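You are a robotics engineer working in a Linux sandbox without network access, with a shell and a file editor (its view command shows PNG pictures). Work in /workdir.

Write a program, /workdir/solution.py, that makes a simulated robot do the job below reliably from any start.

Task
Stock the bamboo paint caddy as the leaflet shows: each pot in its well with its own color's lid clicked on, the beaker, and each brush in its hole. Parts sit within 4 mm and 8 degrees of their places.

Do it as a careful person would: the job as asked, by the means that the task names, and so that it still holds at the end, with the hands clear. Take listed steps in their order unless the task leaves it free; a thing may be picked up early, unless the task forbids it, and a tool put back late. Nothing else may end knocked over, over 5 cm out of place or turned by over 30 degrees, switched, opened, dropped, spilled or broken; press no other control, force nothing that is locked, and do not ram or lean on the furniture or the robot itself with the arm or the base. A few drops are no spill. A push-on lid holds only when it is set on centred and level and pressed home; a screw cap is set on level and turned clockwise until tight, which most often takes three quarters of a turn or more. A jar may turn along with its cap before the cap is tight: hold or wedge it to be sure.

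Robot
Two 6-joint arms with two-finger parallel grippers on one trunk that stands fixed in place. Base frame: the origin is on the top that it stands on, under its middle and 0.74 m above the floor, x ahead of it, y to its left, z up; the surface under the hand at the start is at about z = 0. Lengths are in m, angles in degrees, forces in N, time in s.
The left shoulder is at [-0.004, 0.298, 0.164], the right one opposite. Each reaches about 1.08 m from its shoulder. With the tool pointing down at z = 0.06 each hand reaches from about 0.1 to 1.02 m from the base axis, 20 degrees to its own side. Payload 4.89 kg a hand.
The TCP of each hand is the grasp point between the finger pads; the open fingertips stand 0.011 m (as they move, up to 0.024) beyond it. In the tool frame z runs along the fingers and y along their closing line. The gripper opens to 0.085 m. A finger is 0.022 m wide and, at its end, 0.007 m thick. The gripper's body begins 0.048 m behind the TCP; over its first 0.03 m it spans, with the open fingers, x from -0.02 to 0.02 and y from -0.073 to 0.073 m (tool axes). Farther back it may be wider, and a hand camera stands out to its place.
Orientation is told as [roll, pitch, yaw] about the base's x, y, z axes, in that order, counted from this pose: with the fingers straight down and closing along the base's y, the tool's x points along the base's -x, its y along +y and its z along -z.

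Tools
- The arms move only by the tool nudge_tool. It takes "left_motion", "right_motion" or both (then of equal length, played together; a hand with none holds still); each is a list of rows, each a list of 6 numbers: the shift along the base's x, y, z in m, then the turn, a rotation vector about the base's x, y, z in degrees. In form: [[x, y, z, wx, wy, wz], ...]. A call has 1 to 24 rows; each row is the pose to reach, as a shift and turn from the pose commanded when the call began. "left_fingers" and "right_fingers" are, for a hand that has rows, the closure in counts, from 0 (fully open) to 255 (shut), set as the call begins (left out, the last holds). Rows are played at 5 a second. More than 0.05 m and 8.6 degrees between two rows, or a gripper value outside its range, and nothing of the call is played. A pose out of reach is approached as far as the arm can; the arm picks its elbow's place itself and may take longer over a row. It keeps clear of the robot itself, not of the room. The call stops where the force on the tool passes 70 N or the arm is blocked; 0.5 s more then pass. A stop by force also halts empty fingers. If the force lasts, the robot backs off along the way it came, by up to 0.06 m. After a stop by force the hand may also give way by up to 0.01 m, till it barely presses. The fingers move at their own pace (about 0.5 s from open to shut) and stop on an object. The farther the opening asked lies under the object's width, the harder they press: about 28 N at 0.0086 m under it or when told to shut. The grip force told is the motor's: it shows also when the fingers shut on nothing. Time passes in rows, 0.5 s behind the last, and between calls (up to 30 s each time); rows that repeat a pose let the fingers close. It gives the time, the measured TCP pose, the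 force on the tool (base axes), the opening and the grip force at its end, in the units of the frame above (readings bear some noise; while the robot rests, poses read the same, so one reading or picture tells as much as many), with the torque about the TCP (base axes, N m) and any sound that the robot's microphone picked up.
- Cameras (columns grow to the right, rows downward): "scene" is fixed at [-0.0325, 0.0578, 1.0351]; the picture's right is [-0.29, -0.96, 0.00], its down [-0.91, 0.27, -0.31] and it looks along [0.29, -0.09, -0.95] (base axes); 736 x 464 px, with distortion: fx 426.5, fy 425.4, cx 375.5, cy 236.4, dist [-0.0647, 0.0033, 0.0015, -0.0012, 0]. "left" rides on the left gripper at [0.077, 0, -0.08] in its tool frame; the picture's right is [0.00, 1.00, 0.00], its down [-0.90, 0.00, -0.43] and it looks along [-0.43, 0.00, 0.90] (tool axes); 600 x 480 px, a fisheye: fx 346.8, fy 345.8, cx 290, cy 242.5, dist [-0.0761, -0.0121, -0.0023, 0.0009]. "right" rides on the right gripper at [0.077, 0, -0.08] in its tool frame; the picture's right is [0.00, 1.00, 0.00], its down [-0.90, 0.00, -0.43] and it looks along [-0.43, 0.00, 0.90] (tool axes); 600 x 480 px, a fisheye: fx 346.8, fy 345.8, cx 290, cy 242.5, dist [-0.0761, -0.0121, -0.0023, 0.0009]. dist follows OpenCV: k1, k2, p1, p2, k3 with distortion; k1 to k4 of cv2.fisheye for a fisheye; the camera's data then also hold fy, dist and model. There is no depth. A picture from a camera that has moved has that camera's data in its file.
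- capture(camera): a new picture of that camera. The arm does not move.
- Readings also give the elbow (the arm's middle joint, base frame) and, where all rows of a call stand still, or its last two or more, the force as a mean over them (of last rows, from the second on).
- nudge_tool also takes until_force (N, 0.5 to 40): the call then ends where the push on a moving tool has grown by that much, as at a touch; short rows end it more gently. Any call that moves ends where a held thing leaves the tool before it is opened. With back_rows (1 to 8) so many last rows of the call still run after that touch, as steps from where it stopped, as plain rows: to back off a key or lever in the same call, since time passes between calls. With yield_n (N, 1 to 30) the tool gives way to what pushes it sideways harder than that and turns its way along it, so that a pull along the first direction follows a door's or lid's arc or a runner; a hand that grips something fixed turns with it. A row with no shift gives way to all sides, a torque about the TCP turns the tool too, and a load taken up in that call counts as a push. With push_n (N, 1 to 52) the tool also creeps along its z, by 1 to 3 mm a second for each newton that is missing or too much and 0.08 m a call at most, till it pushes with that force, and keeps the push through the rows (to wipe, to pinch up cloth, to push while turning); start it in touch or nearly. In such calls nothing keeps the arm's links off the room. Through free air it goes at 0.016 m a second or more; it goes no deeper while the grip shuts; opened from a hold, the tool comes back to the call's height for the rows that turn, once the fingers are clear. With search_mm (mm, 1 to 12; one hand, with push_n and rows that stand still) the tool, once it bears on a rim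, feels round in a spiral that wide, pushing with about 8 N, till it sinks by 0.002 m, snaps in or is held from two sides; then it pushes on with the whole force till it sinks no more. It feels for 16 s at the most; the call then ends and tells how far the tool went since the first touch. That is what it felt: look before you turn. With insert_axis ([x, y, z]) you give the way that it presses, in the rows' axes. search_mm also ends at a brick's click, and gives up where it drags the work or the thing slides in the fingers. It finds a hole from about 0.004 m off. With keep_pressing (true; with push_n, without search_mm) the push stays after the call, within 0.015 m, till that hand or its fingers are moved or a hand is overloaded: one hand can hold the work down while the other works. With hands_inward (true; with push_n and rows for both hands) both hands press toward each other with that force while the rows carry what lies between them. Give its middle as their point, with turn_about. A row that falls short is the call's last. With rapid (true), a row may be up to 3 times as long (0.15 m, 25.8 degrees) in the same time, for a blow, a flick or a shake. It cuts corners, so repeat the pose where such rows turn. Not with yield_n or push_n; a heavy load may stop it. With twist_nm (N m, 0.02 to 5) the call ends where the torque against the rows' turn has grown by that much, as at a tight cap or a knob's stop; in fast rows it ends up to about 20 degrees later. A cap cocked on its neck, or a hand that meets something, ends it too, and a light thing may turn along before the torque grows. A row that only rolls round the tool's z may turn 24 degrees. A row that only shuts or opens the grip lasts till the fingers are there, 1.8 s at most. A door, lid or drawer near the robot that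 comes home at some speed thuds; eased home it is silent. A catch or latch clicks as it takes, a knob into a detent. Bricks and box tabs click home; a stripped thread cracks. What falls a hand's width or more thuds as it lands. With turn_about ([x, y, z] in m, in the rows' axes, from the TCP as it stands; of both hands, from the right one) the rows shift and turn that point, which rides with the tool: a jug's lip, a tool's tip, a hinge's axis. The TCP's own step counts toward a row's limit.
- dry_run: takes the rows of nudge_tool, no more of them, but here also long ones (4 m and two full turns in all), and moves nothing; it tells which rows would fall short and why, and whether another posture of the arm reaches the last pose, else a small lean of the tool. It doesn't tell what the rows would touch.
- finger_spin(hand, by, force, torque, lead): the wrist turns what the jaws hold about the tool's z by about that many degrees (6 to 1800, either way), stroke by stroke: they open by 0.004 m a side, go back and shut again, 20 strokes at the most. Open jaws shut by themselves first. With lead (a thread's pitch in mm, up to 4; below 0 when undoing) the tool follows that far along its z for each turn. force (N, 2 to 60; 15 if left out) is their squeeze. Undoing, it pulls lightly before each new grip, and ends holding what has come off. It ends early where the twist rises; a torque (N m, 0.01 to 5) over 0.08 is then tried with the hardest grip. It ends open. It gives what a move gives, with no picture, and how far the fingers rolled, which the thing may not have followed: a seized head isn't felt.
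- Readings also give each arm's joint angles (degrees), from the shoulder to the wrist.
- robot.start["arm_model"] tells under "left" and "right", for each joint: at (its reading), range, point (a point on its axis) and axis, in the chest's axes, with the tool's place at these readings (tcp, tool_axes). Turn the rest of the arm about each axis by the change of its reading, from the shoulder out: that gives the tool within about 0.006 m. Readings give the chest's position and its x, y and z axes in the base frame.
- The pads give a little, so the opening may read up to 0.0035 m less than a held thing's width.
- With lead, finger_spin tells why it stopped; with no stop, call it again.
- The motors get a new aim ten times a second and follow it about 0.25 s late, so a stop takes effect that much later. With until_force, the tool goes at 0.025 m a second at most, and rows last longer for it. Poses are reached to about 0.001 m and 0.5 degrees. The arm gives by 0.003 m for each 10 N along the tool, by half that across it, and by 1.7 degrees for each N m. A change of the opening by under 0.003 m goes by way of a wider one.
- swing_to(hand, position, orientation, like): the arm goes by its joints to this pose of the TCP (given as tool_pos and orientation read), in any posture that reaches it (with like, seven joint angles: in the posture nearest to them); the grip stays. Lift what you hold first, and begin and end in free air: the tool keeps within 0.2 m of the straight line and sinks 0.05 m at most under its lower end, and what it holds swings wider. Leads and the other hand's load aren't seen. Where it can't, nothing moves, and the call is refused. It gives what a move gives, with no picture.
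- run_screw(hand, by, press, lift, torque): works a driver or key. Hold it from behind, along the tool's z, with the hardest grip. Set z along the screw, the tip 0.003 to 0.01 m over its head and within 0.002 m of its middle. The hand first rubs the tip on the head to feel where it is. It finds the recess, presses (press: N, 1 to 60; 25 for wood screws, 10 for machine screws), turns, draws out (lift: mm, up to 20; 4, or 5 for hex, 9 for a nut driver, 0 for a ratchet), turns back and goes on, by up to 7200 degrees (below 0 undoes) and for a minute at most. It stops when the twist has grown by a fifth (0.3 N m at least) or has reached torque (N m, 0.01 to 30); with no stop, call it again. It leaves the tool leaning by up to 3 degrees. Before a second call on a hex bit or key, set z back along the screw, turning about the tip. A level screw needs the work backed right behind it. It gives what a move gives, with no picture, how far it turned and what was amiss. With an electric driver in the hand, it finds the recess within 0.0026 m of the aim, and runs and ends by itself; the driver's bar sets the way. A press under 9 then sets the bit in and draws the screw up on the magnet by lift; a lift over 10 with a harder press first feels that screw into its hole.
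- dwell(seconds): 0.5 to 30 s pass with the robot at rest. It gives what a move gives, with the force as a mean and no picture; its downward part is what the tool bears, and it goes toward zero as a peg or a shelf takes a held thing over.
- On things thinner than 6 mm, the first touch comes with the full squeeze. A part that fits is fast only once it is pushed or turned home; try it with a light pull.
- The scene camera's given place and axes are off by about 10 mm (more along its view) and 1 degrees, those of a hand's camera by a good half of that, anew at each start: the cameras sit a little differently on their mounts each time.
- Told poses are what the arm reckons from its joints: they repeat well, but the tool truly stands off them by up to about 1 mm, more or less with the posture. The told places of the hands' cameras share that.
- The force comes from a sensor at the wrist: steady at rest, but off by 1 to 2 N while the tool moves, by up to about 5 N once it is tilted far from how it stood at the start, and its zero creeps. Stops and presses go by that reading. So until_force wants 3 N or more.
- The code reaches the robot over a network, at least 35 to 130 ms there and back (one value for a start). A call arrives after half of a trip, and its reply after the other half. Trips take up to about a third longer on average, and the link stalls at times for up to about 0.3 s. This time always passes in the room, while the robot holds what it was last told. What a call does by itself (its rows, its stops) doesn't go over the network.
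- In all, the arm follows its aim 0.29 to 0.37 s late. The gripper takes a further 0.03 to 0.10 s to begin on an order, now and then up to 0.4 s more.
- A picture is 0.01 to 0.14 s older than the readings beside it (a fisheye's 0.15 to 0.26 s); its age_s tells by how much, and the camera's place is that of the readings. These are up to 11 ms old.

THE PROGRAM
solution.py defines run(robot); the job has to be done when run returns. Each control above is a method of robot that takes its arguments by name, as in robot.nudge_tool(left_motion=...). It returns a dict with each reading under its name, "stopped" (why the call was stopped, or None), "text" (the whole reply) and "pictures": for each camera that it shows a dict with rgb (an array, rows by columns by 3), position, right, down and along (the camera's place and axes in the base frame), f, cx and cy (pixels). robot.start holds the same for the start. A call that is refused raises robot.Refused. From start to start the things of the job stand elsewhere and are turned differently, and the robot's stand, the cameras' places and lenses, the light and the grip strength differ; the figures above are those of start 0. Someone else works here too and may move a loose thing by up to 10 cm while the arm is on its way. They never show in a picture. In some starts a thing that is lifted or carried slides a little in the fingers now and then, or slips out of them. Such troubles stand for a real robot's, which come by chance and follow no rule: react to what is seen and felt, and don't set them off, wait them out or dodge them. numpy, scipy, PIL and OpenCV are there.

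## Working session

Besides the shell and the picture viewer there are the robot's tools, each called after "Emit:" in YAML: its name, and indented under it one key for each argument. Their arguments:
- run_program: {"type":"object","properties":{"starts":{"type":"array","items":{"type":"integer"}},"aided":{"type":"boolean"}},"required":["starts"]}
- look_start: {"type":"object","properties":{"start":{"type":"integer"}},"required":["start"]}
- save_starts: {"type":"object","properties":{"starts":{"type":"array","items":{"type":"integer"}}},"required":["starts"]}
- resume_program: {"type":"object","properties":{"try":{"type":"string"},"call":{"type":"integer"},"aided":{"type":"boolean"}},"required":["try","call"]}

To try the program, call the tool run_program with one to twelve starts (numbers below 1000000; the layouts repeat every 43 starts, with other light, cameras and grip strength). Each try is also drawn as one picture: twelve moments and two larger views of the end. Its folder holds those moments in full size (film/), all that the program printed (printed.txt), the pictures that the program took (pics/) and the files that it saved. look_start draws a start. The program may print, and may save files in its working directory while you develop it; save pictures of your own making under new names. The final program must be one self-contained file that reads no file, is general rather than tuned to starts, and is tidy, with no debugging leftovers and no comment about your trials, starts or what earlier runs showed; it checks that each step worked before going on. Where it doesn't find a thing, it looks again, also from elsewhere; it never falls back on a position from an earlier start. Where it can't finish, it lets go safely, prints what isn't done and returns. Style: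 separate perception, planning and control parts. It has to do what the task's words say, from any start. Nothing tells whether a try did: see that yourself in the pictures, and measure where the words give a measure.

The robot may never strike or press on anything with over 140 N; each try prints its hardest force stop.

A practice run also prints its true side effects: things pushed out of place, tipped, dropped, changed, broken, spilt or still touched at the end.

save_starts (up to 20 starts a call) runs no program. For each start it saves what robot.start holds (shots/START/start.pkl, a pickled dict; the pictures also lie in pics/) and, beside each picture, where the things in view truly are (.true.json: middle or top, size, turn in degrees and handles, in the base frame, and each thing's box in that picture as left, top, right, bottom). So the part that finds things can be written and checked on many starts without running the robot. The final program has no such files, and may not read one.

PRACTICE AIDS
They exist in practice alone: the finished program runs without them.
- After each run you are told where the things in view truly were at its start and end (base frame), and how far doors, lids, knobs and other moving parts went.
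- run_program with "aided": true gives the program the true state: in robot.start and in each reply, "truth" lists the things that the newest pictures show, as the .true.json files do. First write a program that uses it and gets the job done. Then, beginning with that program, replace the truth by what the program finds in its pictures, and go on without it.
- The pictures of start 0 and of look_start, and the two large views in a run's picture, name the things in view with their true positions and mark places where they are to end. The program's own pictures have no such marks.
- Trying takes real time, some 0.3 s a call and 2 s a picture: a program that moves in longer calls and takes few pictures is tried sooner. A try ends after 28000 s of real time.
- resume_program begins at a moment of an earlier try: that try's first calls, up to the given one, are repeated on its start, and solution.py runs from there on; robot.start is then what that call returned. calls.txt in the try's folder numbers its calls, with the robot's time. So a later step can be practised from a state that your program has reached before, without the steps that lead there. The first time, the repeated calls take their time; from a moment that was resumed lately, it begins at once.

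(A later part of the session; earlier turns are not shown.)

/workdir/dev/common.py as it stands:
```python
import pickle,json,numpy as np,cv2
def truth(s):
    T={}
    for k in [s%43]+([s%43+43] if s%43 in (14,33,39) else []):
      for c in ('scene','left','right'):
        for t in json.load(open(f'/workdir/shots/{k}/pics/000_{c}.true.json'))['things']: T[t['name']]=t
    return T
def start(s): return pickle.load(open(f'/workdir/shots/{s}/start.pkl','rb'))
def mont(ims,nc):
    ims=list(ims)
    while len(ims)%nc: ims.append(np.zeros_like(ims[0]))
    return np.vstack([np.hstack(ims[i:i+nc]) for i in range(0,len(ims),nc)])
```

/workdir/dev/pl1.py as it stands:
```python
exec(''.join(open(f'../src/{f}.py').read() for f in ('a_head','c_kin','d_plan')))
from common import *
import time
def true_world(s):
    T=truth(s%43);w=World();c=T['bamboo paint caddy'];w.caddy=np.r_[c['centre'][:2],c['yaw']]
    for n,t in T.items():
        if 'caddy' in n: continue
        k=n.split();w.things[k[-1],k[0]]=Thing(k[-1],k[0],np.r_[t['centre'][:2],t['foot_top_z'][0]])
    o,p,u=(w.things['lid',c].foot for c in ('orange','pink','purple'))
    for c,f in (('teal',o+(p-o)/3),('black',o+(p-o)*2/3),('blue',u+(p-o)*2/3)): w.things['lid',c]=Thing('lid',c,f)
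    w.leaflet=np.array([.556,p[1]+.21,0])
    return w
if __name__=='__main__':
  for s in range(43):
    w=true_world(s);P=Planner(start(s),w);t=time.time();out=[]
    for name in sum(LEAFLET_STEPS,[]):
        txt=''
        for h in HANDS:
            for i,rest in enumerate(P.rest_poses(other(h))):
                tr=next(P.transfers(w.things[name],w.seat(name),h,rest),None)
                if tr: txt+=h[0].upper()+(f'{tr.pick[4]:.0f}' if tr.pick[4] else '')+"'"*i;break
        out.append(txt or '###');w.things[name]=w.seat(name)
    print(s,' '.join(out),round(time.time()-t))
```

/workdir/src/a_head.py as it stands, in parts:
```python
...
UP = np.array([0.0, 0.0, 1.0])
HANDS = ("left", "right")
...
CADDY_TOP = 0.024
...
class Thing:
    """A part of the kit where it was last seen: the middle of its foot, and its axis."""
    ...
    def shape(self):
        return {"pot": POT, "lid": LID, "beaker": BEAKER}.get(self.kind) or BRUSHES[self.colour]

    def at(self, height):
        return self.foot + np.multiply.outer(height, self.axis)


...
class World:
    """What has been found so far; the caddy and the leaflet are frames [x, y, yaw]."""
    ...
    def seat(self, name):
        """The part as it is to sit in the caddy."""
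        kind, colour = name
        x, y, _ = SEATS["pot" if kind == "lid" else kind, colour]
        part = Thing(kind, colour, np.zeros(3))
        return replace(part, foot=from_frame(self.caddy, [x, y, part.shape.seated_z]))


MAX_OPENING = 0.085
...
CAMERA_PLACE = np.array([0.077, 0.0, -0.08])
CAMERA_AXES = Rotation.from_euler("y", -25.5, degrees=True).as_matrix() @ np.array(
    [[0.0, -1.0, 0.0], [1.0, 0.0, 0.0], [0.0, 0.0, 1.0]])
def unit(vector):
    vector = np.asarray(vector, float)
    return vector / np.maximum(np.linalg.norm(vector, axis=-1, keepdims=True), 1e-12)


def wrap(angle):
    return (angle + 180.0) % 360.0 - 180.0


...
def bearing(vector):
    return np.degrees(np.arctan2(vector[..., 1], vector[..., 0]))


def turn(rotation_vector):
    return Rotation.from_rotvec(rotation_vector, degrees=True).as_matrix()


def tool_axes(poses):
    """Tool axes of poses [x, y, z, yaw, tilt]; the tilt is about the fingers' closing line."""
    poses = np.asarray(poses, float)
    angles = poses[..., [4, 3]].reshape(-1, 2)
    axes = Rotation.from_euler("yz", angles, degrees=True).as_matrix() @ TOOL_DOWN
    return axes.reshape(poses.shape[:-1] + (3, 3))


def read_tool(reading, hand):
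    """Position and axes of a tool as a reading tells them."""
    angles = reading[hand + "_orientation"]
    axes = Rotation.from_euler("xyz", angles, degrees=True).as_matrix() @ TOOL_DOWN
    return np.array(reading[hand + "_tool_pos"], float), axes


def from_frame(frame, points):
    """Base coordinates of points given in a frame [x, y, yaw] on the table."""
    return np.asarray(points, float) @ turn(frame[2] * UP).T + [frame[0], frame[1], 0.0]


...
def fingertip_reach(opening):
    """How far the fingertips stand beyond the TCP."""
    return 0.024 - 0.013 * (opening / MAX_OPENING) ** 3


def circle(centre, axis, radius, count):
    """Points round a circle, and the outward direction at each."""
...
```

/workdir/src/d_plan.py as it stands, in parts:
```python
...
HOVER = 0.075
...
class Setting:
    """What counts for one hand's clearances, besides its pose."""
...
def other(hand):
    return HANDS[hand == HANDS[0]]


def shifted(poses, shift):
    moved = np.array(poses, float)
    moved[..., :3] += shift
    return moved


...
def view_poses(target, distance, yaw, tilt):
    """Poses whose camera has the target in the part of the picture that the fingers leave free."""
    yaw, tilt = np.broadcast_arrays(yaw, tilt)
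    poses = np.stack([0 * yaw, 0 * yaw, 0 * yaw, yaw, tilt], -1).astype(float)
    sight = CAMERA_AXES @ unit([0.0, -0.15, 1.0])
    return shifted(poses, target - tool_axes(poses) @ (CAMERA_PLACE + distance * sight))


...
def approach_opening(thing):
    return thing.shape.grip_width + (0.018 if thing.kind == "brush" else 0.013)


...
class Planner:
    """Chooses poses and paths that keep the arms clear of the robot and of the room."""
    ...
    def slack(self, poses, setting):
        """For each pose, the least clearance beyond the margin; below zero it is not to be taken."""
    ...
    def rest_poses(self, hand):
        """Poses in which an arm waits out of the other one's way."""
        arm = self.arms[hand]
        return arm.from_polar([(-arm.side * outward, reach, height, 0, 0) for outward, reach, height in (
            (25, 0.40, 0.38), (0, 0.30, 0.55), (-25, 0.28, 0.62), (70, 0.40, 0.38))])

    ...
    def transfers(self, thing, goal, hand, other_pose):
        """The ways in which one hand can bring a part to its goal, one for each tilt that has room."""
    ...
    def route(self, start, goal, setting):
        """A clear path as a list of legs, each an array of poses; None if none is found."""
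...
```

```bash
cd /workdir; cat > src/b_view.py <<'E'
# ======================================================================================
# Perception
# ======================================================================================

class View:
    """One picture of a hand camera, with the pose of the tool that carried it."""

    def __init__(self, picture, position, axes, opening, mount):
        self.rgb = cv2.GaussianBlur(np.asarray(picture["rgb"], np.float32), (0, 0), 0.7)
        self.focal = np.array([picture["f"], picture["fy"]])
        self.middle = np.array([picture["cx"], picture["cy"]])
        self.distortion = np.r_[np.asarray(picture["dist"], float)[::-1], 1.0]
        self.position, self.axes, self.opening = position, axes, opening
        self.set_mount(mount)
        self.free = self.unhidden()

    def set_mount(self, mount):
        """The mount is the camera's shift and turn away from its nominal place, in its own axes."""
        self.eye = self.position + self.axes @ (CAMERA_PLACE + CAMERA_AXES @ mount[:3])
        self.eye_axes = self.axes @ CAMERA_AXES @ turn(mount[3:])

    def project(self, points):
        local = (points - self.eye) @ self.eye_axes
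        across = np.maximum(np.hypot(local[..., 0], local[..., 1]), 1e-9)
        angle = np.minimum(np.arctan2(across, local[..., 2]), 1.35)
        scale = angle * np.polyval(self.distortion, angle ** 2) / across
        return self.middle + self.focal * local[..., :2] * scale[..., None]

    def unhidden(self):
        """Mask of the pixels that lie inside the lens's circle and are not covered by the gripper."""
        mask = np.zeros(self.rgb.shape[:2], np.uint8)
        cv2.circle(mask, self.middle.astype(int).tolist(), int(0.93 * self.focal[0]), 1, -1)
        half, tip = self.opening / 2, fingertip_reach(self.opening)
        sections = [(0.012, half - 0.001, half + 0.009, tip + 0.001), (0.012, half - 0.001, half + 0.016, tip - 0.036),
                    (0.019, half - 0.001, half + 0.033, tip - 0.040), (0.020, 0.003, 0.072, -0.075),
                    (0.020, -0.04, 0.04, -0.048)]
        for side in (-1, 1):
            for pair in itertools.pairwise(sections):
                corners = [(x, side * y, z) for width, inner, outer, z in pair for x in (-width, width) for y in (inner, outer)]
                self.cover(mask, self.position + np.array(corners) @ self.axes.T)
        return mask

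    def cover(self, mask, corners):
        cv2.fillConvexPoly(mask, cv2.convexHull(self.project(corners).round().astype(np.int32)), 0)

    def free_of(self, things):
        """The free mask with these things blotted out as well."""
        mask = self.free.copy()
        for thing in things:
            ends = [circle(thing.at(height), thing.axis, thing.shape.radius + 0.002, 16)[0]
                    for height in (0.0, thing.shape.height)]
            self.cover(mask, np.vstack(ends))
        return mask

    def colours(self, points):
        return lookup(self.rgb, self.project(points))

    def sees(self, points, mask=None):
        return lookup(self.free if mask is None else mask, self.project(points), cv2.INTER_NEAREST) > 0


def lookup(image, pixels, interpolation=cv2.INTER_LINEAR):
    """Values of an image at an array of pixel positions; zero outside it."""
    grid = pixels.astype(np.float32).reshape(pixels.shape[0] if pixels.ndim > 1 else 1, -1, 2)
    return cv2.remap(image, grid, None, interpolation).reshape(pixels.shape[:-1] + image.shape[2:])


E
cat > src/e_ctrl.py <<'E'
# ======================================================================================
# Control
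# ======================================================================================

ROW_SHIFT, ROW_TURN, MAX_ROWS = 0.040, 7.5, 24


class Trouble(Exception):
    """A step did not go as meant; the job looks again and tries anew."""


def paced(leg):
    """The poses of a leg spaced into rows, with a gentle start and end."""
    steps = np.diff(leg, axis=0)
    effort = np.maximum(np.linalg.norm(steps[:, :3], axis=1) / ROW_SHIFT, np.linalg.norm(steps[:, 3:], axis=1) / ROW_TURN)
    covered = np.r_[0, np.cumsum(effort)]
    ramp = [0.3, 0.7] if covered[-1] > 1 else [0.5]
    speeds = np.r_[ramp, np.ones(max(0, int(np.ceil(covered[-1] - 2)))), ramp[::-1]]
    marks = covered[-1] * np.cumsum(speeds) / speeds.sum()
    return np.stack([np.interp(marks, covered, column) for column in leg.T], -1)


class Control:
    """Drives the arms and the grippers, and takes the pictures."""

    def __init__(self, robot):
        self.robot = robot
        self.reading = robot.start
        self.mounts = {hand: np.zeros(6) for hand in HANDS}
        self.at_rest = True

    def tool(self, hand):
        return read_tool(self.reading, hand)

    def pose(self, hand):
        _, tilt, yaw = self.reading[hand + "_orientation"]
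        return np.r_[self.reading[hand + "_tool_pos"], yaw, tilt]

    def opening(self, hand):
        return self.reading[hand + "_gripper_width"]

    def rows(self, hand, poses):
        position, axes = self.tool(hand)
        turns = Rotation.from_matrix(tool_axes(poses) @ axes.T).as_rotvec(degrees=True)
        return np.c_[poses[:, :3] - position, turns]

    def send(self, hand, rows, opening=None, **options):
        """Plays rows in one call; returns why it was stopped, or None."""
        rows = np.asarray(rows, float)
        options[hand + "_motion"] = rows.tolist()
        if opening is not None:
            options[hand + "_fingers"] = int(np.clip(round(255 * (1 - opening / MAX_OPENING)), 0, 255))
        try:
            self.reading = self.robot.nudge_tool(**options)
        except self.robot.Refused as refusal:
            raise Trouble(f"a move was refused: {refusal}") from refusal
        self.at_rest = len(rows) > 1 and np.allclose(rows[-3:], rows[-1]) and not self.reading["stopped"]
        return self.reading["stopped"]

    def follow(self, hand, legs, opening=None):
        """Moves through free air along these legs and comes to rest at their end."""
        poses = np.vstack([paced(leg) for leg in legs] + [legs[-1][-1]] * 2)
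        for part in np.array_split(poses, -(-len(poses) // (MAX_ROWS - 1))):
            stopped = self.send(hand, self.rows(hand, part), opening)
            if stopped:
                raise Trouble(stopped)
            miss = self.rows(hand, part[-1:])[0]
            if np.linalg.norm(miss[:3]) > 0.012 or np.linalg.norm(miss[3:]) > 4:
                raise Trouble(f"the {hand} hand fell short of its pose")

    def glide(self, hand, goal, opening=None):
        """Moves straight to a pose nearby."""
        start = self.pose(hand)
        start[3] = goal[3] + wrap(start[3] - goal[3])
        self.follow(hand, [np.array([start, goal])], opening)

    def trim(self, hand, goal):
        """Moves to a pose nearby and works off what the arm leaves over."""
        for _ in range(4):
            miss = self.rows(hand, goal[None])[0]
            if np.linalg.norm(miss[:2]) < 0.0004 and abs(miss[2]) < 0.001 and np.linalg.norm(miss[3:]) < 0.5:
                return
            if np.linalg.norm(miss[:3]) > 0.005 or np.linalg.norm(miss[3:]) > 2:
                self.glide(hand, goal)
            else:
                self.send(hand, [miss])

    def set_opening(self, hand, opening):
        self.send(hand, np.zeros((2, 6)), opening)

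    def in_reach(self, hand, legs):
        """Asks the robot whether it would get all along these legs."""
        poses = np.vstack(legs)
        poses = poses[np.unique(np.linspace(0, len(poses) - 1, MAX_ROWS).round().astype(int))]
        try:
            answer = self.robot.dry_run(**{hand + "_motion": self.rows(hand, poses).tolist()})
        except self.robot.Refused:
            return False
        return "fall short" not in answer["text"]

    def look(self, hand):
        if not self.at_rest:
            self.send(hand, np.zeros((2, 6)))
        picture = self.robot.capture(camera=hand)["pictures"][hand]
        return View(picture, *self.tool(hand), self.opening(hand), self.mounts[hand])


E
cat > dev/x4.py <<'E'
import pickle
def run(robot):
    w=World();P=Planner(robot.start,w);C=Control(robot);T={};log=[]
    def note(r):
        for t in r.get('truth',[]): T[t['name']]=t
    note(robot.start)
    def snap(h,tag):
        r=robot.capture(camera=h);note(r)
        log.append(dict(tag=tag,hand=h,picture=r['pictures'][h],tool=C.tool(h),opening=C.opening(h),truth=dict(T)))
    def S(h,**k): return Setting(h,C.pose(other(h)),C.opening(h),**k)
    def travel(h,g,opening=None):
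        legs=P.route(C.pose(h),np.array(g,float),S(h))
        if legs is None: print('no route',h,g); return False
        if not C.in_reach(h,legs): print('dry fail',h,g); return False
        C.follow(h,legs,opening); return True
    try:
        for h in HANDS:
            p=C.pose(h);p[2]=max(p[2],.34);C.glide(h,p)
        for h,views in (('right',[(.5,-.45,.33,0,0),(.40,-.42,.33,0,15)]),('left',[(.5,-.08,.33,0,0),(.33,-.1,.33,0,20),(.33,.18,.33,0,20),(.5,.2,.33,0,0)])):
            for g in views:
                if travel(h,g): snap(h,'survey')
            travel(h,P.rest_poses(h)[0])
        def world():
            c=T['bamboo paint caddy'];w.caddy=np.r_[c['centre'][:2],c['yaw']]
            for n,t in T.items():
                k=n.split()
                if k[-1] in ('pot','lid','beaker','brush'): w.things[k[-1],k[0]]=Thing(k[-1],k[0],np.r_[t['centre'][:2],t['foot_top_z'][0]])
            o,p,u=(w.things['lid',c].foot for c in ('orange','pink','purple'))
            for c,f in (('teal',o+(p-o)/3),('black',o+(p-o)*2/3),('blue',u+(p-o)*2/3)): w.things['lid',c]=Thing('lid',c,f)
            w.leaflet=np.array([.53,p[1]+.22,0])
        world()
        for h,names in (('left',[('pot','black'),('pot','yellow'),('pot','orange'),('beaker','white'),('lid','teal')]),('right',[('lid','black'),('lid','yellow'),('lid','purple'),('pot','purple'),('brush','blue'),('brush','green')])):
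            centre=from_frame(w.caddy,[0,0,CADDY_TOP]);hd=bearing(centre-P.arms[h].shoulder)
            for rel,dist in ((-100,.22),(0,.28),(0,.19),(100,.22)):
                yw,ds,tl=[a.ravel() for a in np.meshgrid(np.arange(-40,41,10.),[0,.04,.08,.14],[0,10,-10,20,-20,30])]
                poses=view_poses(centre,(dist+ds)[:,None],hd+rel+yw,tl)
                cost=np.where(P.slack(poses,S(h))>0,abs(yw)/20+ds*25+abs(tl)/8,np.inf)
                if np.isfinite(cost.min()) and travel(h,poses[cost.argmin()]): snap(h,'cal')
            for name in names:
                world()
                tr=min(P.transfers(w.things[name],w.seat(name),h,C.pose(other(h))),key=lambda t:t.cost,default=None)
                if tr is None: print('no transfer',name); continue
                if travel(h,shifted(tr.pick,HOVER*UP),approach_opening(w.things[name])): snap(h,'hover %s %s'%name)
                if name in (('beaker','white'),('lid','black'),('pot','black'),('brush','blue'),('brush','green')):
                    old=w.things[name].foot;world()
                    if np.linalg.norm(old-w.things[name].foot)>.002: print('moved',name);continue
                    C.glide(h,tr.pick);snap(h,'grasp %s %s'%name);C.glide(h,shifted(tr.pick,HOVER*UP))
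            travel(h,P.rest_poses(h)[0],.085)
    finally:
        pickle.dump(log,open('log.pkl','wb'))
E
python3 - <<'E'
s=open('src/d_plan.py').read()
s=s.replace('''    return shifted(poses, target - tool_axes(poses) @ (CAMERA_PLACE + distance * sight))''','''    return shifted(poses, target - np.einsum("pij,pj->pi", tool_axes(poses), CAMERA_PLACE + distance * sight))''')
open('src/d_plan.py','w').write(s)
E
cat src/a_head.py src/b_view.py src/c_kin.py src/d_plan.py src/e_ctrl.py dev/x4.py > solution.py; python3 -c "import solution"
```

```text
(no output)
```

Emit:
run_program:
  starts: [5,20]
  aided: true

```text
start 5: the program crashed; ended at 83 s after 67 calls; force stops 0; side effects: none; picture: runs/009_start5/film.png
truly, at the start (base frame, m): bamboo paint caddy middle [0.246, -0.203, 0.012], turned -165.0 degrees; yellow paint pot middle [0.504, -0.04, 0.018], turned -169.0 degrees; orange paint pot middle [0.403, 0.141, 0.018], turned 103.0 degrees; pink paint pot middle [0.31, 0.152, 0.018], turned 136.0 degrees; purple paint pot middle [0.263, -0.031, 0.018], turned -111.0 degrees; blue paint pot middle [0.378, -0.031, 0.018], turned -162.0 degrees; teal paint pot middle [0.369, 0.063, 0.018], turned -131.0 degrees; black paint pot middle [0.17, 0.004, 0.018], turned 38.0 degrees; white beaker middle [0.495, -0.25, 0.031], turned 174.0 degrees; red mop brush middle [0.503, -0.539, 0.081], turned -105.0 degrees; green filbert brush middle [0.445, -0.523, 0.076], turned -105.0 degrees; blue detail brush middle [0.561, -0.555, 0.071], turned -105.0 degrees; yellow pot lid middle [0.279, -0.447, 0.024], turned -91.0 degrees; orange pot lid middle [0.202, -0.368, 0.024], turned -91.0 degrees; pink pot lid middle [0.436, -0.372,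 0.024], turned -91.0 degrees; purple pot lid middle [0.201, -0.446, 0.024], turned -91.0 degrees
truly, at the end (base frame, m): bamboo paint caddy middle [0.246, -0.203, 0.012], turned -165.0 degrees; yellow paint pot middle [0.504, -0.04, 0.018], turned -169.0 degrees; orange paint pot middle [0.403, 0.141, 0.018], turned 103.0 degrees; pink paint pot middle [0.31, 0.152, 0.018], turned 136.0 degrees; purple paint pot middle [0.263, -0.031, 0.018], turned -111.0 degrees; blue paint pot middle [0.378, -0.031, 0.018], turned -162.0 degrees; teal paint pot middle [0.369, 0.063, 0.018], turned -131.0 degrees; black paint pot middle [0.17, 0.004, 0.018], turned 38.0 degrees; white beaker middle [0.495, -0.25, 0.031], turned 174.0 degrees; red mop brush middle [0.503, -0.539, 0.081], turned -105.0 degrees; green filbert brush middle [0.445, -0.523, 0.076], turned -105.0 degrees; blue detail brush middle [0.561, -0.555, 0.071], turned -105.0 degrees; yellow pot lid middle [0.279, -0.447, 0.024], turned -91.0 degrees; orange pot lid middle [0.202, -0.368, 0.024], turned -91.0 degrees; pink pot lid middle [0.436, -0.372, 0.024], turned -91.0 degrees; purple pot lid middle [0.201, -0.446, 0.024], turned -91.0 degrees
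dry fail left [ 2.33293795e-01 -2.04472160e-01  1.54421554e-01 -1.73391093e+02
  0.00000000e+00]
no transfer ('beaker', 'white')
dry fail right [  0.358       -0.37066667   0.11       -40.           0.        ]
Traceback (most recent call last):
  File "solution.py", line 722, in run
    C.glide(h,tr.pick);snap(h,'grasp %s %s'%name);C.glide(h,shifted(tr.pick,HOVER*UP))
    ~~~~~~~^^^^^^^^^^^
  File "solution.py", line 643, in glide
    self.follow(hand, [np.array([start, goal])], opening)
    ~~~~~~~~~~~^^^^^^^^^^^^^^^^^^^^^^^^^^^^^^^^^^^^^^^^^^
  File "solution.py", line 637, in follow
    raise Trouble(f"the {hand} hand fell short of its pose")
<run_path>.Trouble: the right hand fell short of its pose

start 20: the program ran to its end; ended at 141 s after 101 calls; force stops 0; side effects: none; picture: runs/009_start20/film.png
truly, at the start (base frame, m): bamboo paint caddy middle [0.404, -0.371, 0.012], turned -86.0 degrees; yellow paint pot middle [0.248, -0.366, 0.018], turned 172.0 degrees; orange paint pot middle [0.229, -0.282, 0.018], turned 93.0 degrees; pink paint pot middle [0.315, -0.069, 0.018], turned -134.0 degrees; purple paint pot middle [0.201, -0.065, 0.018], turned 56.0 degrees; blue paint pot middle [0.367, -0.142, 0.018], turned -82.0 degrees; teal paint pot middle [0.137, -0.254, 0.018], turned 123.0 degrees; black paint pot middle [0.132, -0.165, 0.018], turned -164.0 degrees; white beaker middle [0.461, -0.122, 0.031], turned 100.0 degrees; red mop brush middle [0.531, -0.7, 0.081], turned -76.0 degrees; green filbert brush middle [0.473, -0.714, 0.076], turned -76.0 degrees; blue detail brush middle [0.589, -0.686, 0.071], turned -76.0 degrees; yellow pot lid middle [0.242, -0.665, 0.024], turned -92.0 degrees; orange pot lid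 middle [0.166, -0.585, 0.024], turned -92.0 degrees; pink pot lid middle [0.4, -0.593, 0.024], turned -92.0 degrees; purple pot lid middle [0.164, -0.663, 0.024], turned -92.0 degrees
truly, at the end (base frame, m): bamboo paint caddy middle [0.404, -0.371, 0.012], turned -86.0 degrees; yellow paint pot middle [0.248, -0.366, 0.018], turned 172.0 degrees; orange paint pot middle [0.229, -0.282, 0.018], turned 93.0 degrees; pink paint pot middle [0.315, -0.069, 0.018], turned -134.0 degrees; purple paint pot middle [0.201, -0.065, 0.018], turned 56.0 degrees; blue paint pot middle [0.367, -0.142, 0.018], turned -82.0 degrees; teal paint pot middle [0.137, -0.254, 0.018], turned 123.0 degrees; black paint pot middle [0.132, -0.165, 0.018], turned -164.0 degrees; white beaker middle [0.461, -0.122, 0.031], turned 100.0 degrees; red mop brush middle [0.531, -0.7, 0.081], turned -76.0 degrees; green filbert brush middle [0.473, -0.714, 0.076], turned -76.0 degrees; blue detail brush middle [0.589, -0.686, 0.071], turned -76.0 degrees; yellow pot lid middle [0.242, -0.665, 0.024], turned -92.0 degrees; orange pot lid middle [0.166, -0.585, 0.024], turned -92.0 degrees; pink pot lid middle [0.4, -0.593, 0.024], turned -92.0 degrees; purple pot lid middle [0.164, -0.663, 0.024], turned -92.0 degrees
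dry fail left [ 3.69729522e-01 -3.79227879e-01  1.50218989e-01 -1.66499580e+02
  1.00000000e+01]
dry fail right [ 0.201 -0.065  0.118 50.     0.   ]
```

```bash
cd /workdir; tail -4 runs/009_start5/calls.txt; python3 - <<'E'
import pickle
L=pickle.load(open('runs/009_start5/log.pkl','rb'));print([(l['tag'],l['tool'][0].round(3).tolist()) for l in L][-3:])
s=open('src/e_ctrl.py').read()
s=s.replace('''        turns = Rotation.from_matrix(tool_axes(poses) @ axes.T).as_rotvec(degrees=True)
''','''        turns = Rotation.from_matrix(tool_axes(poses) @ axes.T).as_rotvec(degrees=True)
        for row in range(1, len(turns)):
            if np.linalg.norm(turns[row] - turns[row - 1]) > 180:
                turns[row] -= 360 * unit(turns[row])
''')
open('src/e_ctrl.py','w').write(s)
s=open('dev/x4.py').read()
s=s.replace("""snap(h,'hover %s %s'%name)
""","""snap(h,'hover %s %s'%name)
                else: continue
""").replace("def run(robot):","def run(robot):\n    robot=Spy(robot)")
open('dev/x4.py','w').write(s)
E
cat > dev/spy.py <<'E'
import pickle as _pickle
class Spy:
    """development wrapper: logs every call"""
    def __init__(s,r):
        s.r=r; s.start=r.start; s.Refused=r.Refused; s.n=0; s.f=open('spy.pkl','wb'); s.t=open('spy.txt','w')
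        _pickle.dump(dict(n=0,name='start',args={},reply=r.start),s.f)
    def __getattr__(s,name):
        def call(**a):
            try: r=getattr(s.r,name)(**a)
            except s.r.Refused as e:
                print(s.n,name,'REFUSED',e,file=s.t,flush=True); raise
            s.n+=1
            _pickle.dump(dict(n=s.n,name=name,args=a,reply=r),s.f); s.f.flush()
            ex=[l for l in r['text'].split('\n') if not l.startswith(('left_','right_','chest','t:','left joints','right joints','taken','every row'))]
            h='left' if 'left_motion' in a else 'right'
            if name=='nudge_tool': print(s.n,r['t'],h[0],len(a[h+'_motion']),r[h+'_tool_pos'],r[h+'_orientation'],'F',r[h+'_force'],'w',r[h+'_gripper_width'],r[h+'_grip_force'],*ex,file=s.t,flush=True)
            else: print(s.n,name,*ex,file=s.t,flush=True)
            return r
        return call
E
cat src/a_head.py src/b_view.py src/c_kin.py src/d_plan.py src/e_ctrl.py dev/spy.py dev/x4.py > solution.py; python3 -c "import solution"
```

```text
64 80.6 s nudge_tool
65 80.7 s capture
66 81.1 s dry_run
67 83.1 s nudge_tool
[('cal', [0.242, -0.207, 0.211]), ('cal', [0.26, -0.186, 0.126]), ('cal', [0.235, -0.196, 0.154])]
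```

Emit:
run_program:
  starts: [5,3,11,24,33,36]
  aided: true

```text
start 5: the program ran to its end; ended at 127 s after 97 calls; force stops 0; side effects: none; picture: runs/010_start5/film.png
truly, at the start (base frame, m): bamboo paint caddy middle [0.246, -0.203, 0.012], turned -165.0 degrees; yellow paint pot middle [0.504, -0.04, 0.018], turned -169.0 degrees; orange paint pot middle [0.403, 0.141, 0.018], turned 103.0 degrees; pink paint pot middle [0.31, 0.152, 0.018], turned 136.0 degrees; purple paint pot middle [0.263, -0.031, 0.018], turned -111.0 degrees; blue paint pot middle [0.378, -0.031, 0.018], turned -162.0 degrees; teal paint pot middle [0.369, 0.063, 0.018], turned -131.0 degrees; black paint pot middle [0.17, 0.004, 0.018], turned 38.0 degrees; white beaker middle [0.495, -0.25, 0.031], turned 174.0 degrees; red mop brush middle [0.503, -0.539, 0.081], turned -105.0 degrees; green filbert brush middle [0.445, -0.523, 0.076], turned -105.0 degrees; blue detail brush middle [0.561, -0.555, 0.071], turned -105.0 degrees; yellow pot lid middle [0.279, -0.447, 0.024], turned -91.0 degrees; orange pot lid middle [0.202, -0.368, 0.024], turned -91.0 degrees; pink pot lid middle [0.436, -0.372, 0.024], turned -91.0 degrees; purple pot lid middle [0.201, -0.446, 0.024], turned -91.0 degrees
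truly, at the end (base frame, m): bamboo paint caddy middle [0.246, -0.203, 0.012], turned -165.0 degrees; yellow paint pot middle [0.504, -0.04, 0.018], turned -169.0 degrees; orange paint pot middle [0.403, 0.141, 0.018], turned 103.0 degrees; pink paint pot middle [0.31, 0.152, 0.018], turned 136.0 degrees; purple paint pot middle [0.263, -0.031, 0.018], turned -111.0 degrees; blue paint pot middle [0.378, -0.031, 0.018], turned -162.0 degrees; teal paint pot middle [0.369, 0.063, 0.018], turned -131.0 degrees; black paint pot middle [0.17, 0.004, 0.018], turned 38.0 degrees; white beaker middle [0.495, -0.25, 0.031], turned 174.0 degrees; red mop brush middle [0.503, -0.539, 0.081], turned -105.0 degrees; green filbert brush middle [0.445, -0.523, 0.076], turned -105.0 degrees; blue detail brush middle [0.561, -0.555, 0.071], turned -105.0 degrees; yellow pot lid middle [0.279, -0.447, 0.024], turned -91.0 degrees; orange pot lid middle [0.202, -0.368, 0.024], turned -91.0 degrees; pink pot lid middle [0.436, -0.372, 0.024], turned -91.0 degrees; purple pot lid middle [0.201, -0.446, 0.024], turned -91.0 degrees
no transfer ('beaker', 'white')

start 3: the program ran to its end; ended at 136 s after 102 calls; force stops 0; side effects: none; picture: runs/010_start3/film.png
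truly, at the start (base frame, m): bamboo paint caddy middle [0.38, -0.065, 0.012], turned -90.0 degrees; yellow paint pot middle [0.237, 0.036, 0.018], turned 124.0 degrees; orange paint pot middle [0.104, 0.129, 0.018], turned -25.0 degrees; pink paint pot middle [0.51, 0.183, 0.018], turned 66.0 degrees; purple paint pot middle [0.205, -0.125, 0.018], turned 107.0 degrees; blue paint pot middle [0.502, -0.027, 0.018], turned -40.0 degrees; teal paint pot middle [0.22, 0.174, 0.018], turned 179.0 degrees; black paint pot middle [0.354, 0.143, 0.018], turned -172.0 degrees; white beaker middle [0.369, 0.235, 0.031], turned 164.0 degrees; red mop brush middle [0.381, -0.444, 0.081], turned -87.0 degrees; green filbert brush middle [0.321, -0.447, 0.076], turned -87.0 degrees; blue detail brush middle [0.441, -0.441, 0.071], turned -87.0 degrees; yellow pot lid middle [0.263, -0.362, 0.024], turned -86.0 degrees; orange pot lid middle [0.18, -0.29, 0.024], turned -86.0 degrees; pink pot lid middle [0.413, -0.274, 0.024], turned -86.0 degrees; purple pot lid middle [0.185, -0.368, 0.024], turned -86.0 degrees
truly, at the end (base frame, m): bamboo paint caddy middle [0.38, -0.065, 0.012], turned -90.0 degrees; yellow paint pot middle [0.237, 0.036, 0.018], turned 124.0 degrees; orange paint pot middle [0.104, 0.129, 0.018], turned -25.0 degrees; pink paint pot middle [0.51, 0.183, 0.018], turned 66.0 degrees; purple paint pot middle [0.205, -0.125, 0.018], turned 107.0 degrees; blue paint pot middle [0.502, -0.027, 0.018], turned -40.0 degrees; teal paint pot middle [0.22, 0.174, 0.018], turned 179.0 degrees; black paint pot middle [0.354, 0.143, 0.018], turned -172.0 degrees; white beaker middle [0.369, 0.235, 0.031], turned 164.0 degrees; red mop brush middle [0.381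, -0.444, 0.081], turned -87.0 degrees; green filbert brush middle [0.321, -0.447, 0.076], turned -87.0 degrees; blue detail brush middle [0.441, -0.441, 0.071], turned -87.0 degrees; yellow pot lid middle [0.263, -0.362, 0.024], turned -86.0 degrees; orange pot lid middle [0.18, -0.29, 0.024], turned -86.0 degrees; pink pot lid middle [0.413, -0.274, 0.024], turned -86.0 degrees; purple pot lid middle [0.185, -0.368, 0.024], turned -86.0 degrees

start 11: the program ran to its end; ended at 144 s after 103 calls; force stops 0; side effects: none; picture: runs/010_start11/film.png
truly, at the start (base frame, m): bamboo paint caddy middle [0.353, -0.057, 0.012], turned -75.0 degrees; yellow paint pot middle [0.151, 0.163, 0.018], turned 159.0 degrees; orange paint pot middle [0.529, 0.162, 0.018], turned -77.0 degrees; pink paint pot middle [0.335, 0.295, 0.018], turned 81.0 degrees; purple paint pot middle [0.416, 0.208, 0.018], turned -29.0 degrees; blue paint pot middle [0.142, -0.013, 0.018], turned 107.0 degrees; teal paint pot middle [0.648, 0.222, 0.018], turned -84.0 degrees; black paint pot middle [0.268, 0.193, 0.018], turned -74.0 degrees; white beaker middle [0.185, 0.262, 0.031], turned -60.0 degrees; red mop brush middle [0.499, -0.444, 0.081], turned -95.0 degrees; green filbert brush middle [0.439, -0.438, 0.076], turned -95.0 degrees; blue detail brush middle [0.559, -0.449, 0.071], turned -95.0 degrees; yellow pot lid middle [0.318, -0.361, 0.024], turned -89.0 degrees; orange pot lid middle [0.239, -0.284, 0.024], turned -89.0 degrees; pink pot lid middle [0.473, -0.28, 0.024], turned -89.0 degrees; purple pot lid middle [0.24, -0.362, 0.024], turned -89.0 degrees
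truly, at the end (base frame, m): bamboo paint caddy middle [0.353, -0.057, 0.012], turned -75.0 degrees; yellow paint pot middle [0.151, 0.163, 0.018], turned 159.0 degrees; orange paint pot middle [0.529, 0.162, 0.018], turned -77.0 degrees; pink paint pot middle [0.335, 0.295, 0.018], turned 81.0 degrees; purple paint pot middle [0.416, 0.208, 0.018], turned -29.0 degrees; blue paint pot middle [0.142, -0.013, 0.018], turned 107.0 degrees; teal paint pot middle [0.648, 0.222, 0.018], turned -84.0 degrees; black paint pot middle [0.268, 0.193, 0.018], turned -74.0 degrees; white beaker middle [0.185, 0.262, 0.031], turned -60.0 degrees; red mop brush middle [0.499, -0.444, 0.081], turned -95.0 degrees; green filbert brush middle [0.439, -0.438, 0.076], turned -95.0 degrees; blue detail brush middle [0.559, -0.449, 0.071], turned -95.0 degrees; yellow pot lid middle [0.318, -0.361, 0.024], turned -89.0 degrees; orange pot lid middle [0.239, -0.284, 0.024], turned -89.0 degrees; pink pot lid middle [0.473, -0.28, 0.024], turned -89.0 degrees; purple pot lid middle [0.24, -0.362, 0.024], turned -89.0 degrees

start 24: the program ran to its end; ended at 137 s after 99 calls; force stops 0; side effects: none; picture: runs/010_start24/film.png
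truly, at the start (base frame, m): bamboo paint caddy middle [0.271, -0.079, 0.012], turned 2.0 degrees; yellow paint pot middle [0.349, 0.313, 0.018], turned 63.0 degrees; orange paint pot middle [0.269, 0.308, 0.018], turned 141.0 degrees; pink paint pot middle [0.296, 0.142, 0.018], turned 41.0 degrees; purple paint pot middle [0.091, 0.056, 0.018], turned 112.0 degrees; blue paint pot middle [0.195, 0.166, 0.018], turned -77.0 degrees; teal paint pot middle [0.118, 0.236, 0.018], turned -33.0 degrees; black paint pot middle [0.38, 0.058, 0.018], turned 69.0 degrees; white beaker middle [0.607, 0.175, 0.031], turned 18.0 degrees; red mop brush middle [0.262, -0.382, 0.081], turned -89.0 degrees; green filbert brush middle [0.202, -0.383, 0.076], turned -89.0 degrees; blue detail brush middle [0.322, -0.381, 0.071], turned -89.0 degrees; yellow pot lid middle [0.256, -0.312, 0.024], turned -91.0 degrees; orange pot lid middle [0.18, -0.232, 0.024], turned -91.0 degrees; pink pot lid middle [0.414, -0.238, 0.024], turned -91.0 degrees; purple pot lid middle [0.178, -0.31, 0.024], turned -91.0 degrees
truly, at the end (base frame, m): bamboo paint caddy middle [0.271, -0.079, 0.012], turned 2.0 degrees; yellow paint pot middle [0.349, 0.313, 0.018], turned 63.0 degrees; orange paint pot middle [0.269, 0.308, 0.018], turned 141.0 degrees; pink paint pot middle [0.296, 0.142, 0.018], turned 41.0 degrees; purple paint pot middle [0.091, 0.056, 0.018], turned 112.0 degrees; black paint pot middle [0.38, 0.058, 0.018], turned 69.0 degrees; white beaker middle [0.607, 0.175, 0.031], turned 18.0 degrees; red mop brush middle [0.262, -0.382, 0.081], turned -89.0 degrees; green filbert brush middle [0.202, -0.383, 0.076], turned -89.0 degrees; blue detail brush middle [0.322,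 -0.381, 0.071], turned -89.0 degrees; yellow pot lid middle [0.256, -0.312, 0.024], turned -91.0 degrees; orange pot lid middle [0.18, -0.232, 0.024], turned -91.0 degrees; pink pot lid middle [0.414, -0.238, 0.024], turned -91.0 degrees; purple pot lid middle [0.178, -0.31, 0.024], turned -91.0 degrees; blue pot lid middle [0.334, -0.314, 0.024], turned -91.0 degrees; teal pot lid middle [0.258, -0.234, 0.024], turned -91.0 degrees
no transfer ('beaker', 'white')

start 33: the program ran to its end; ended at 149 s after 105 calls; force stops 0; side effects: none; picture: runs/010_start33/film.png
truly, at the start (base frame, m): bamboo paint caddy middle [0.322, -0.123, 0.012], turned -88.0 degrees; orange paint pot middle [0.344, 0.14, 0.018], turned 64.0 degrees; pink paint pot middle [0.13, 0.014, 0.018], turned -91.0 degrees; purple paint pot middle [0.53, 0.222, 0.018], turned 91.0 degrees; blue paint pot middle [0.113, -0.159, 0.018], turned 6.0 degrees; teal paint pot middle [0.328, 0.266, 0.018], turned -170.0 degrees; black paint pot middle [0.19, -0.043, 0.018], turned -92.0 degrees; white beaker middle [0.022, 0.169, 0.031], turned -169.0 degrees; red mop brush middle [0.36, -0.507, 0.081], turned -86.0 degrees; green filbert brush middle [0.3, -0.511, 0.076], turned -86.0 degrees; blue detail brush middle [0.42, -0.502, 0.071], turned -86.0 degrees; yellow pot lid middle [0.306, -0.42, 0.024], turned -88.0 degrees; orange pot lid middle [0.225, -0.345, 0.024], turned -88.0 degrees; pink pot lid middle [0.459, -0.337, 0.024], turned -88.0 degrees; purple pot lid middle [0.228, -0.423, 0.024], turned -88.0 degrees; blue pot lid middle [0.384, -0.418, 0.024], turned -88.0 degrees
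truly, at the end (base frame, m): bamboo paint caddy middle [0.322, -0.123, 0.012], turned -88.0 degrees; yellow paint pot middle [0.2, 0.108, 0.018], turned 166.0 degrees; orange paint pot middle [0.344, 0.14, 0.018], turned 64.0 degrees; pink paint pot middle [0.13, 0.014, 0.018], turned -91.0 degrees; purple paint pot middle [0.53, 0.222, 0.018], turned 91.0 degrees; blue paint pot middle [0.113, -0.159, 0.018], turned 6.0 degrees; teal paint pot middle [0.328, 0.266, 0.018], turned -170.0 degrees; black paint pot middle [0.19, -0.043, 0.018], turned -92.0 degrees; white beaker middle [0.022, 0.169, 0.031], turned -169.0 degrees; red mop brush middle [0.36, -0.507, 0.081], turned -86.0 degrees; green filbert brush middle [0.3, -0.511, 0.076], turned -86.0 degrees; blue detail brush middle [0.42, -0.502, 0.071], turned -86.0 degrees; yellow pot lid middle [0.306, -0.42, 0.024], turned -88.0 degrees; orange pot lid middle [0.225, -0.345, 0.024], turned -88.0 degrees; pink pot lid middle [0.459, -0.337, 0.024], turned -88.0 degrees; purple pot lid middle [0.228, -0.423, 0.024], turned -88.0 degrees

start 36: the program ran to its end; ended at 126 s after 97 calls; force stops 0; side effects: none; picture: runs/010_start36/film.png
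truly, at the start (base frame, m): bamboo paint caddy middle [0.175, -0.173, 0.012], turned 100.0 degrees; yellow paint pot middle [0.044, 0.127, 0.018], turned -104.0 degrees; orange paint pot middle [0.591, 0.191, 0.018], turned -74.0 degrees; pink paint pot middle [0.444, 0.112, 0.018], turned 5.0 degrees; purple paint pot middle [0.361, 0.013, 0.018], turned 42.0 degrees; blue paint pot middle [0.395, -0.215, 0.018], turned 143.0 degrees; teal paint pot middle [0.348, 0.115, 0.018], turned -28.0 degrees; black paint pot middle [0.402, -0.067, 0.018], turned -87.0 degrees; white beaker middle [0.317, -0.113, 0.031], turned 174.0 degrees; red mop brush middle [0.44, -0.553, 0.081], turned -85.0 degrees; green filbert brush middle [0.38, -0.559, 0.076], turned -85.0 degrees; blue detail brush middle [0.5, -0.548, 0.071], turned -85.0 degrees; yellow pot lid middle [0.283, -0.471, 0.024], turned -87.0 degrees; orange pot lid middle [0.201, -0.398, 0.024], turned -87.0 degrees; pink pot lid middle [0.434, -0.385, 0.024], turned -87.0 degrees; purple pot lid middle [0.205, -0.476, 0.024], turned -87.0 degrees
truly, at the end (base frame, m): bamboo paint caddy middle [0.175, -0.173, 0.012], turned 100.0 degrees; yellow paint pot middle [0.044, 0.127, 0.018], turned -104.0 degrees; orange paint pot middle [0.591, 0.191, 0.018], turned -74.0 degrees; pink paint pot middle [0.444, 0.112, 0.018], turned 5.0 degrees; purple paint pot middle [0.361, 0.013, 0.018], turned 42.0 degrees; blue paint pot middle [0.395, -0.215, 0.018], turned 143.0 degrees; teal paint pot middle [0.348, 0.115, 0.018], turned -28.0 degrees; black paint pot middle [0.434, -0.052, 0.018], turned -95.0 degrees; white beaker middle [0.317, -0.113, 0.031], turned 174.0 degrees; red mop brush middle [0.44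, -0.553, 0.081], turned -85.0 degrees; green filbert brush middle [0.38, -0.559, 0.076], turned -85.0 degrees; blue detail brush middle [0.5, -0.548, 0.071], turned -85.0 degrees; yellow pot lid middle [0.283, -0.471, 0.024], turned -87.0 degrees; orange pot lid middle [0.201, -0.398, 0.024], turned -87.0 degrees; pink pot lid middle [0.434, -0.385, 0.024], turned -87.0 degrees; purple pot lid middle [0.205, -0.476, 0.024], turned -87.0 degrees
dry fail left [ 0.20790852 -0.16038283  0.15021899 20.97689695 10.        ]
no transfer ('lid', 'teal')
```

```bash
cd /workdir/dev
grep dry_run ../runs/010_start36/spy.txt | grep short | cut -c1-300
cat > data.py <<'E'
import glob,os
exec(''.join(open(f).read() for f in sorted(glob.glob('/workdir/src/*.py'))))
from common import *
np.set_printoptions(precision=2,suppress=True,linewidth=200)
LOGS={int(f.split('start')[1].split('/')[0]):f for f in ['/workdir/runs/009_start20/log.pkl']+sorted(glob.glob('/workdir/runs/010_*/log.pkl'))}
def load(s,mounts=None):
    L=pickle.load(open(LOGS[s],'rb'))
    for l in L: l['view']=View(l['picture'],*l['tool'],l['opening'],mounts[l['hand']] if mounts else np.zeros(6))
    return L
def tworld(T):
    w=World()
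    for n,t in T.items():
        k=n.split()
        if k[-1]=='caddy': w.caddy=np.r_[t['centre'][:2],t['yaw']]
        elif k[-1] in ('pot','lid','beaker','brush'): w.things[k[-1],k[0]]=Thing(k[-1],k[0],np.r_[t['centre'][:2],t['foot_top_z'][0]])
    if all(('lid',c) in w.things for c in ('orange','pink','purple')):
      o,p,u=(w.things['lid',c].foot for c in ('orange','pink','purple'))
      for c,f in (('teal',o+(p-o)/3),('black',o+(p-o)*2/3),('blue',u+(p-o)*2/3)): w.things.setdefault(('lid',c),Thing('lid',c,f))
    return w
def bgr(v,mask=True):
    im=np.clip(v.rgb[:,:,::-1],0,255).astype(np.uint8).copy()
    if mask: cv2.drawContours(im,cv2.findContours(v.free,cv2.RETR_LIST,cv2.CHAIN_APPROX_NONE)[0],-1,(0,255,0),1)
    return im
E
python3 - <<'E'
exec(open('data.py').read())
ims=[]
for s,idx in ((33,(0,1,3,4)),(11,(0,2,4,5)),(36,(1,3,10,14)),(5,(-5,-4,-2,-1))):
    L=load(s)
    for i in idx:
        im=bgr(L[i]['view']);cv2.putText(im,f"{s} {L[i]['tag']}",(150,470),0,.7,(0,255,255),2);ims.append(cv2.resize(im,(450,360),interpolation=cv2.INTER_AREA))
cv2.imwrite('v7.png',mont(ims,4))
E
```

```text
35 dry_run left hand would fall short: row 5, 6, 7, 8, 9, 10, 11, 12, 13, 14, 15, 16, 17, 18, 19, 20, 21, 22, 23, 24 (row 5: the arm would meet the other arm; short by 0.006 m and 8.0 degrees; another posture of the arm reaches the last pose)
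```

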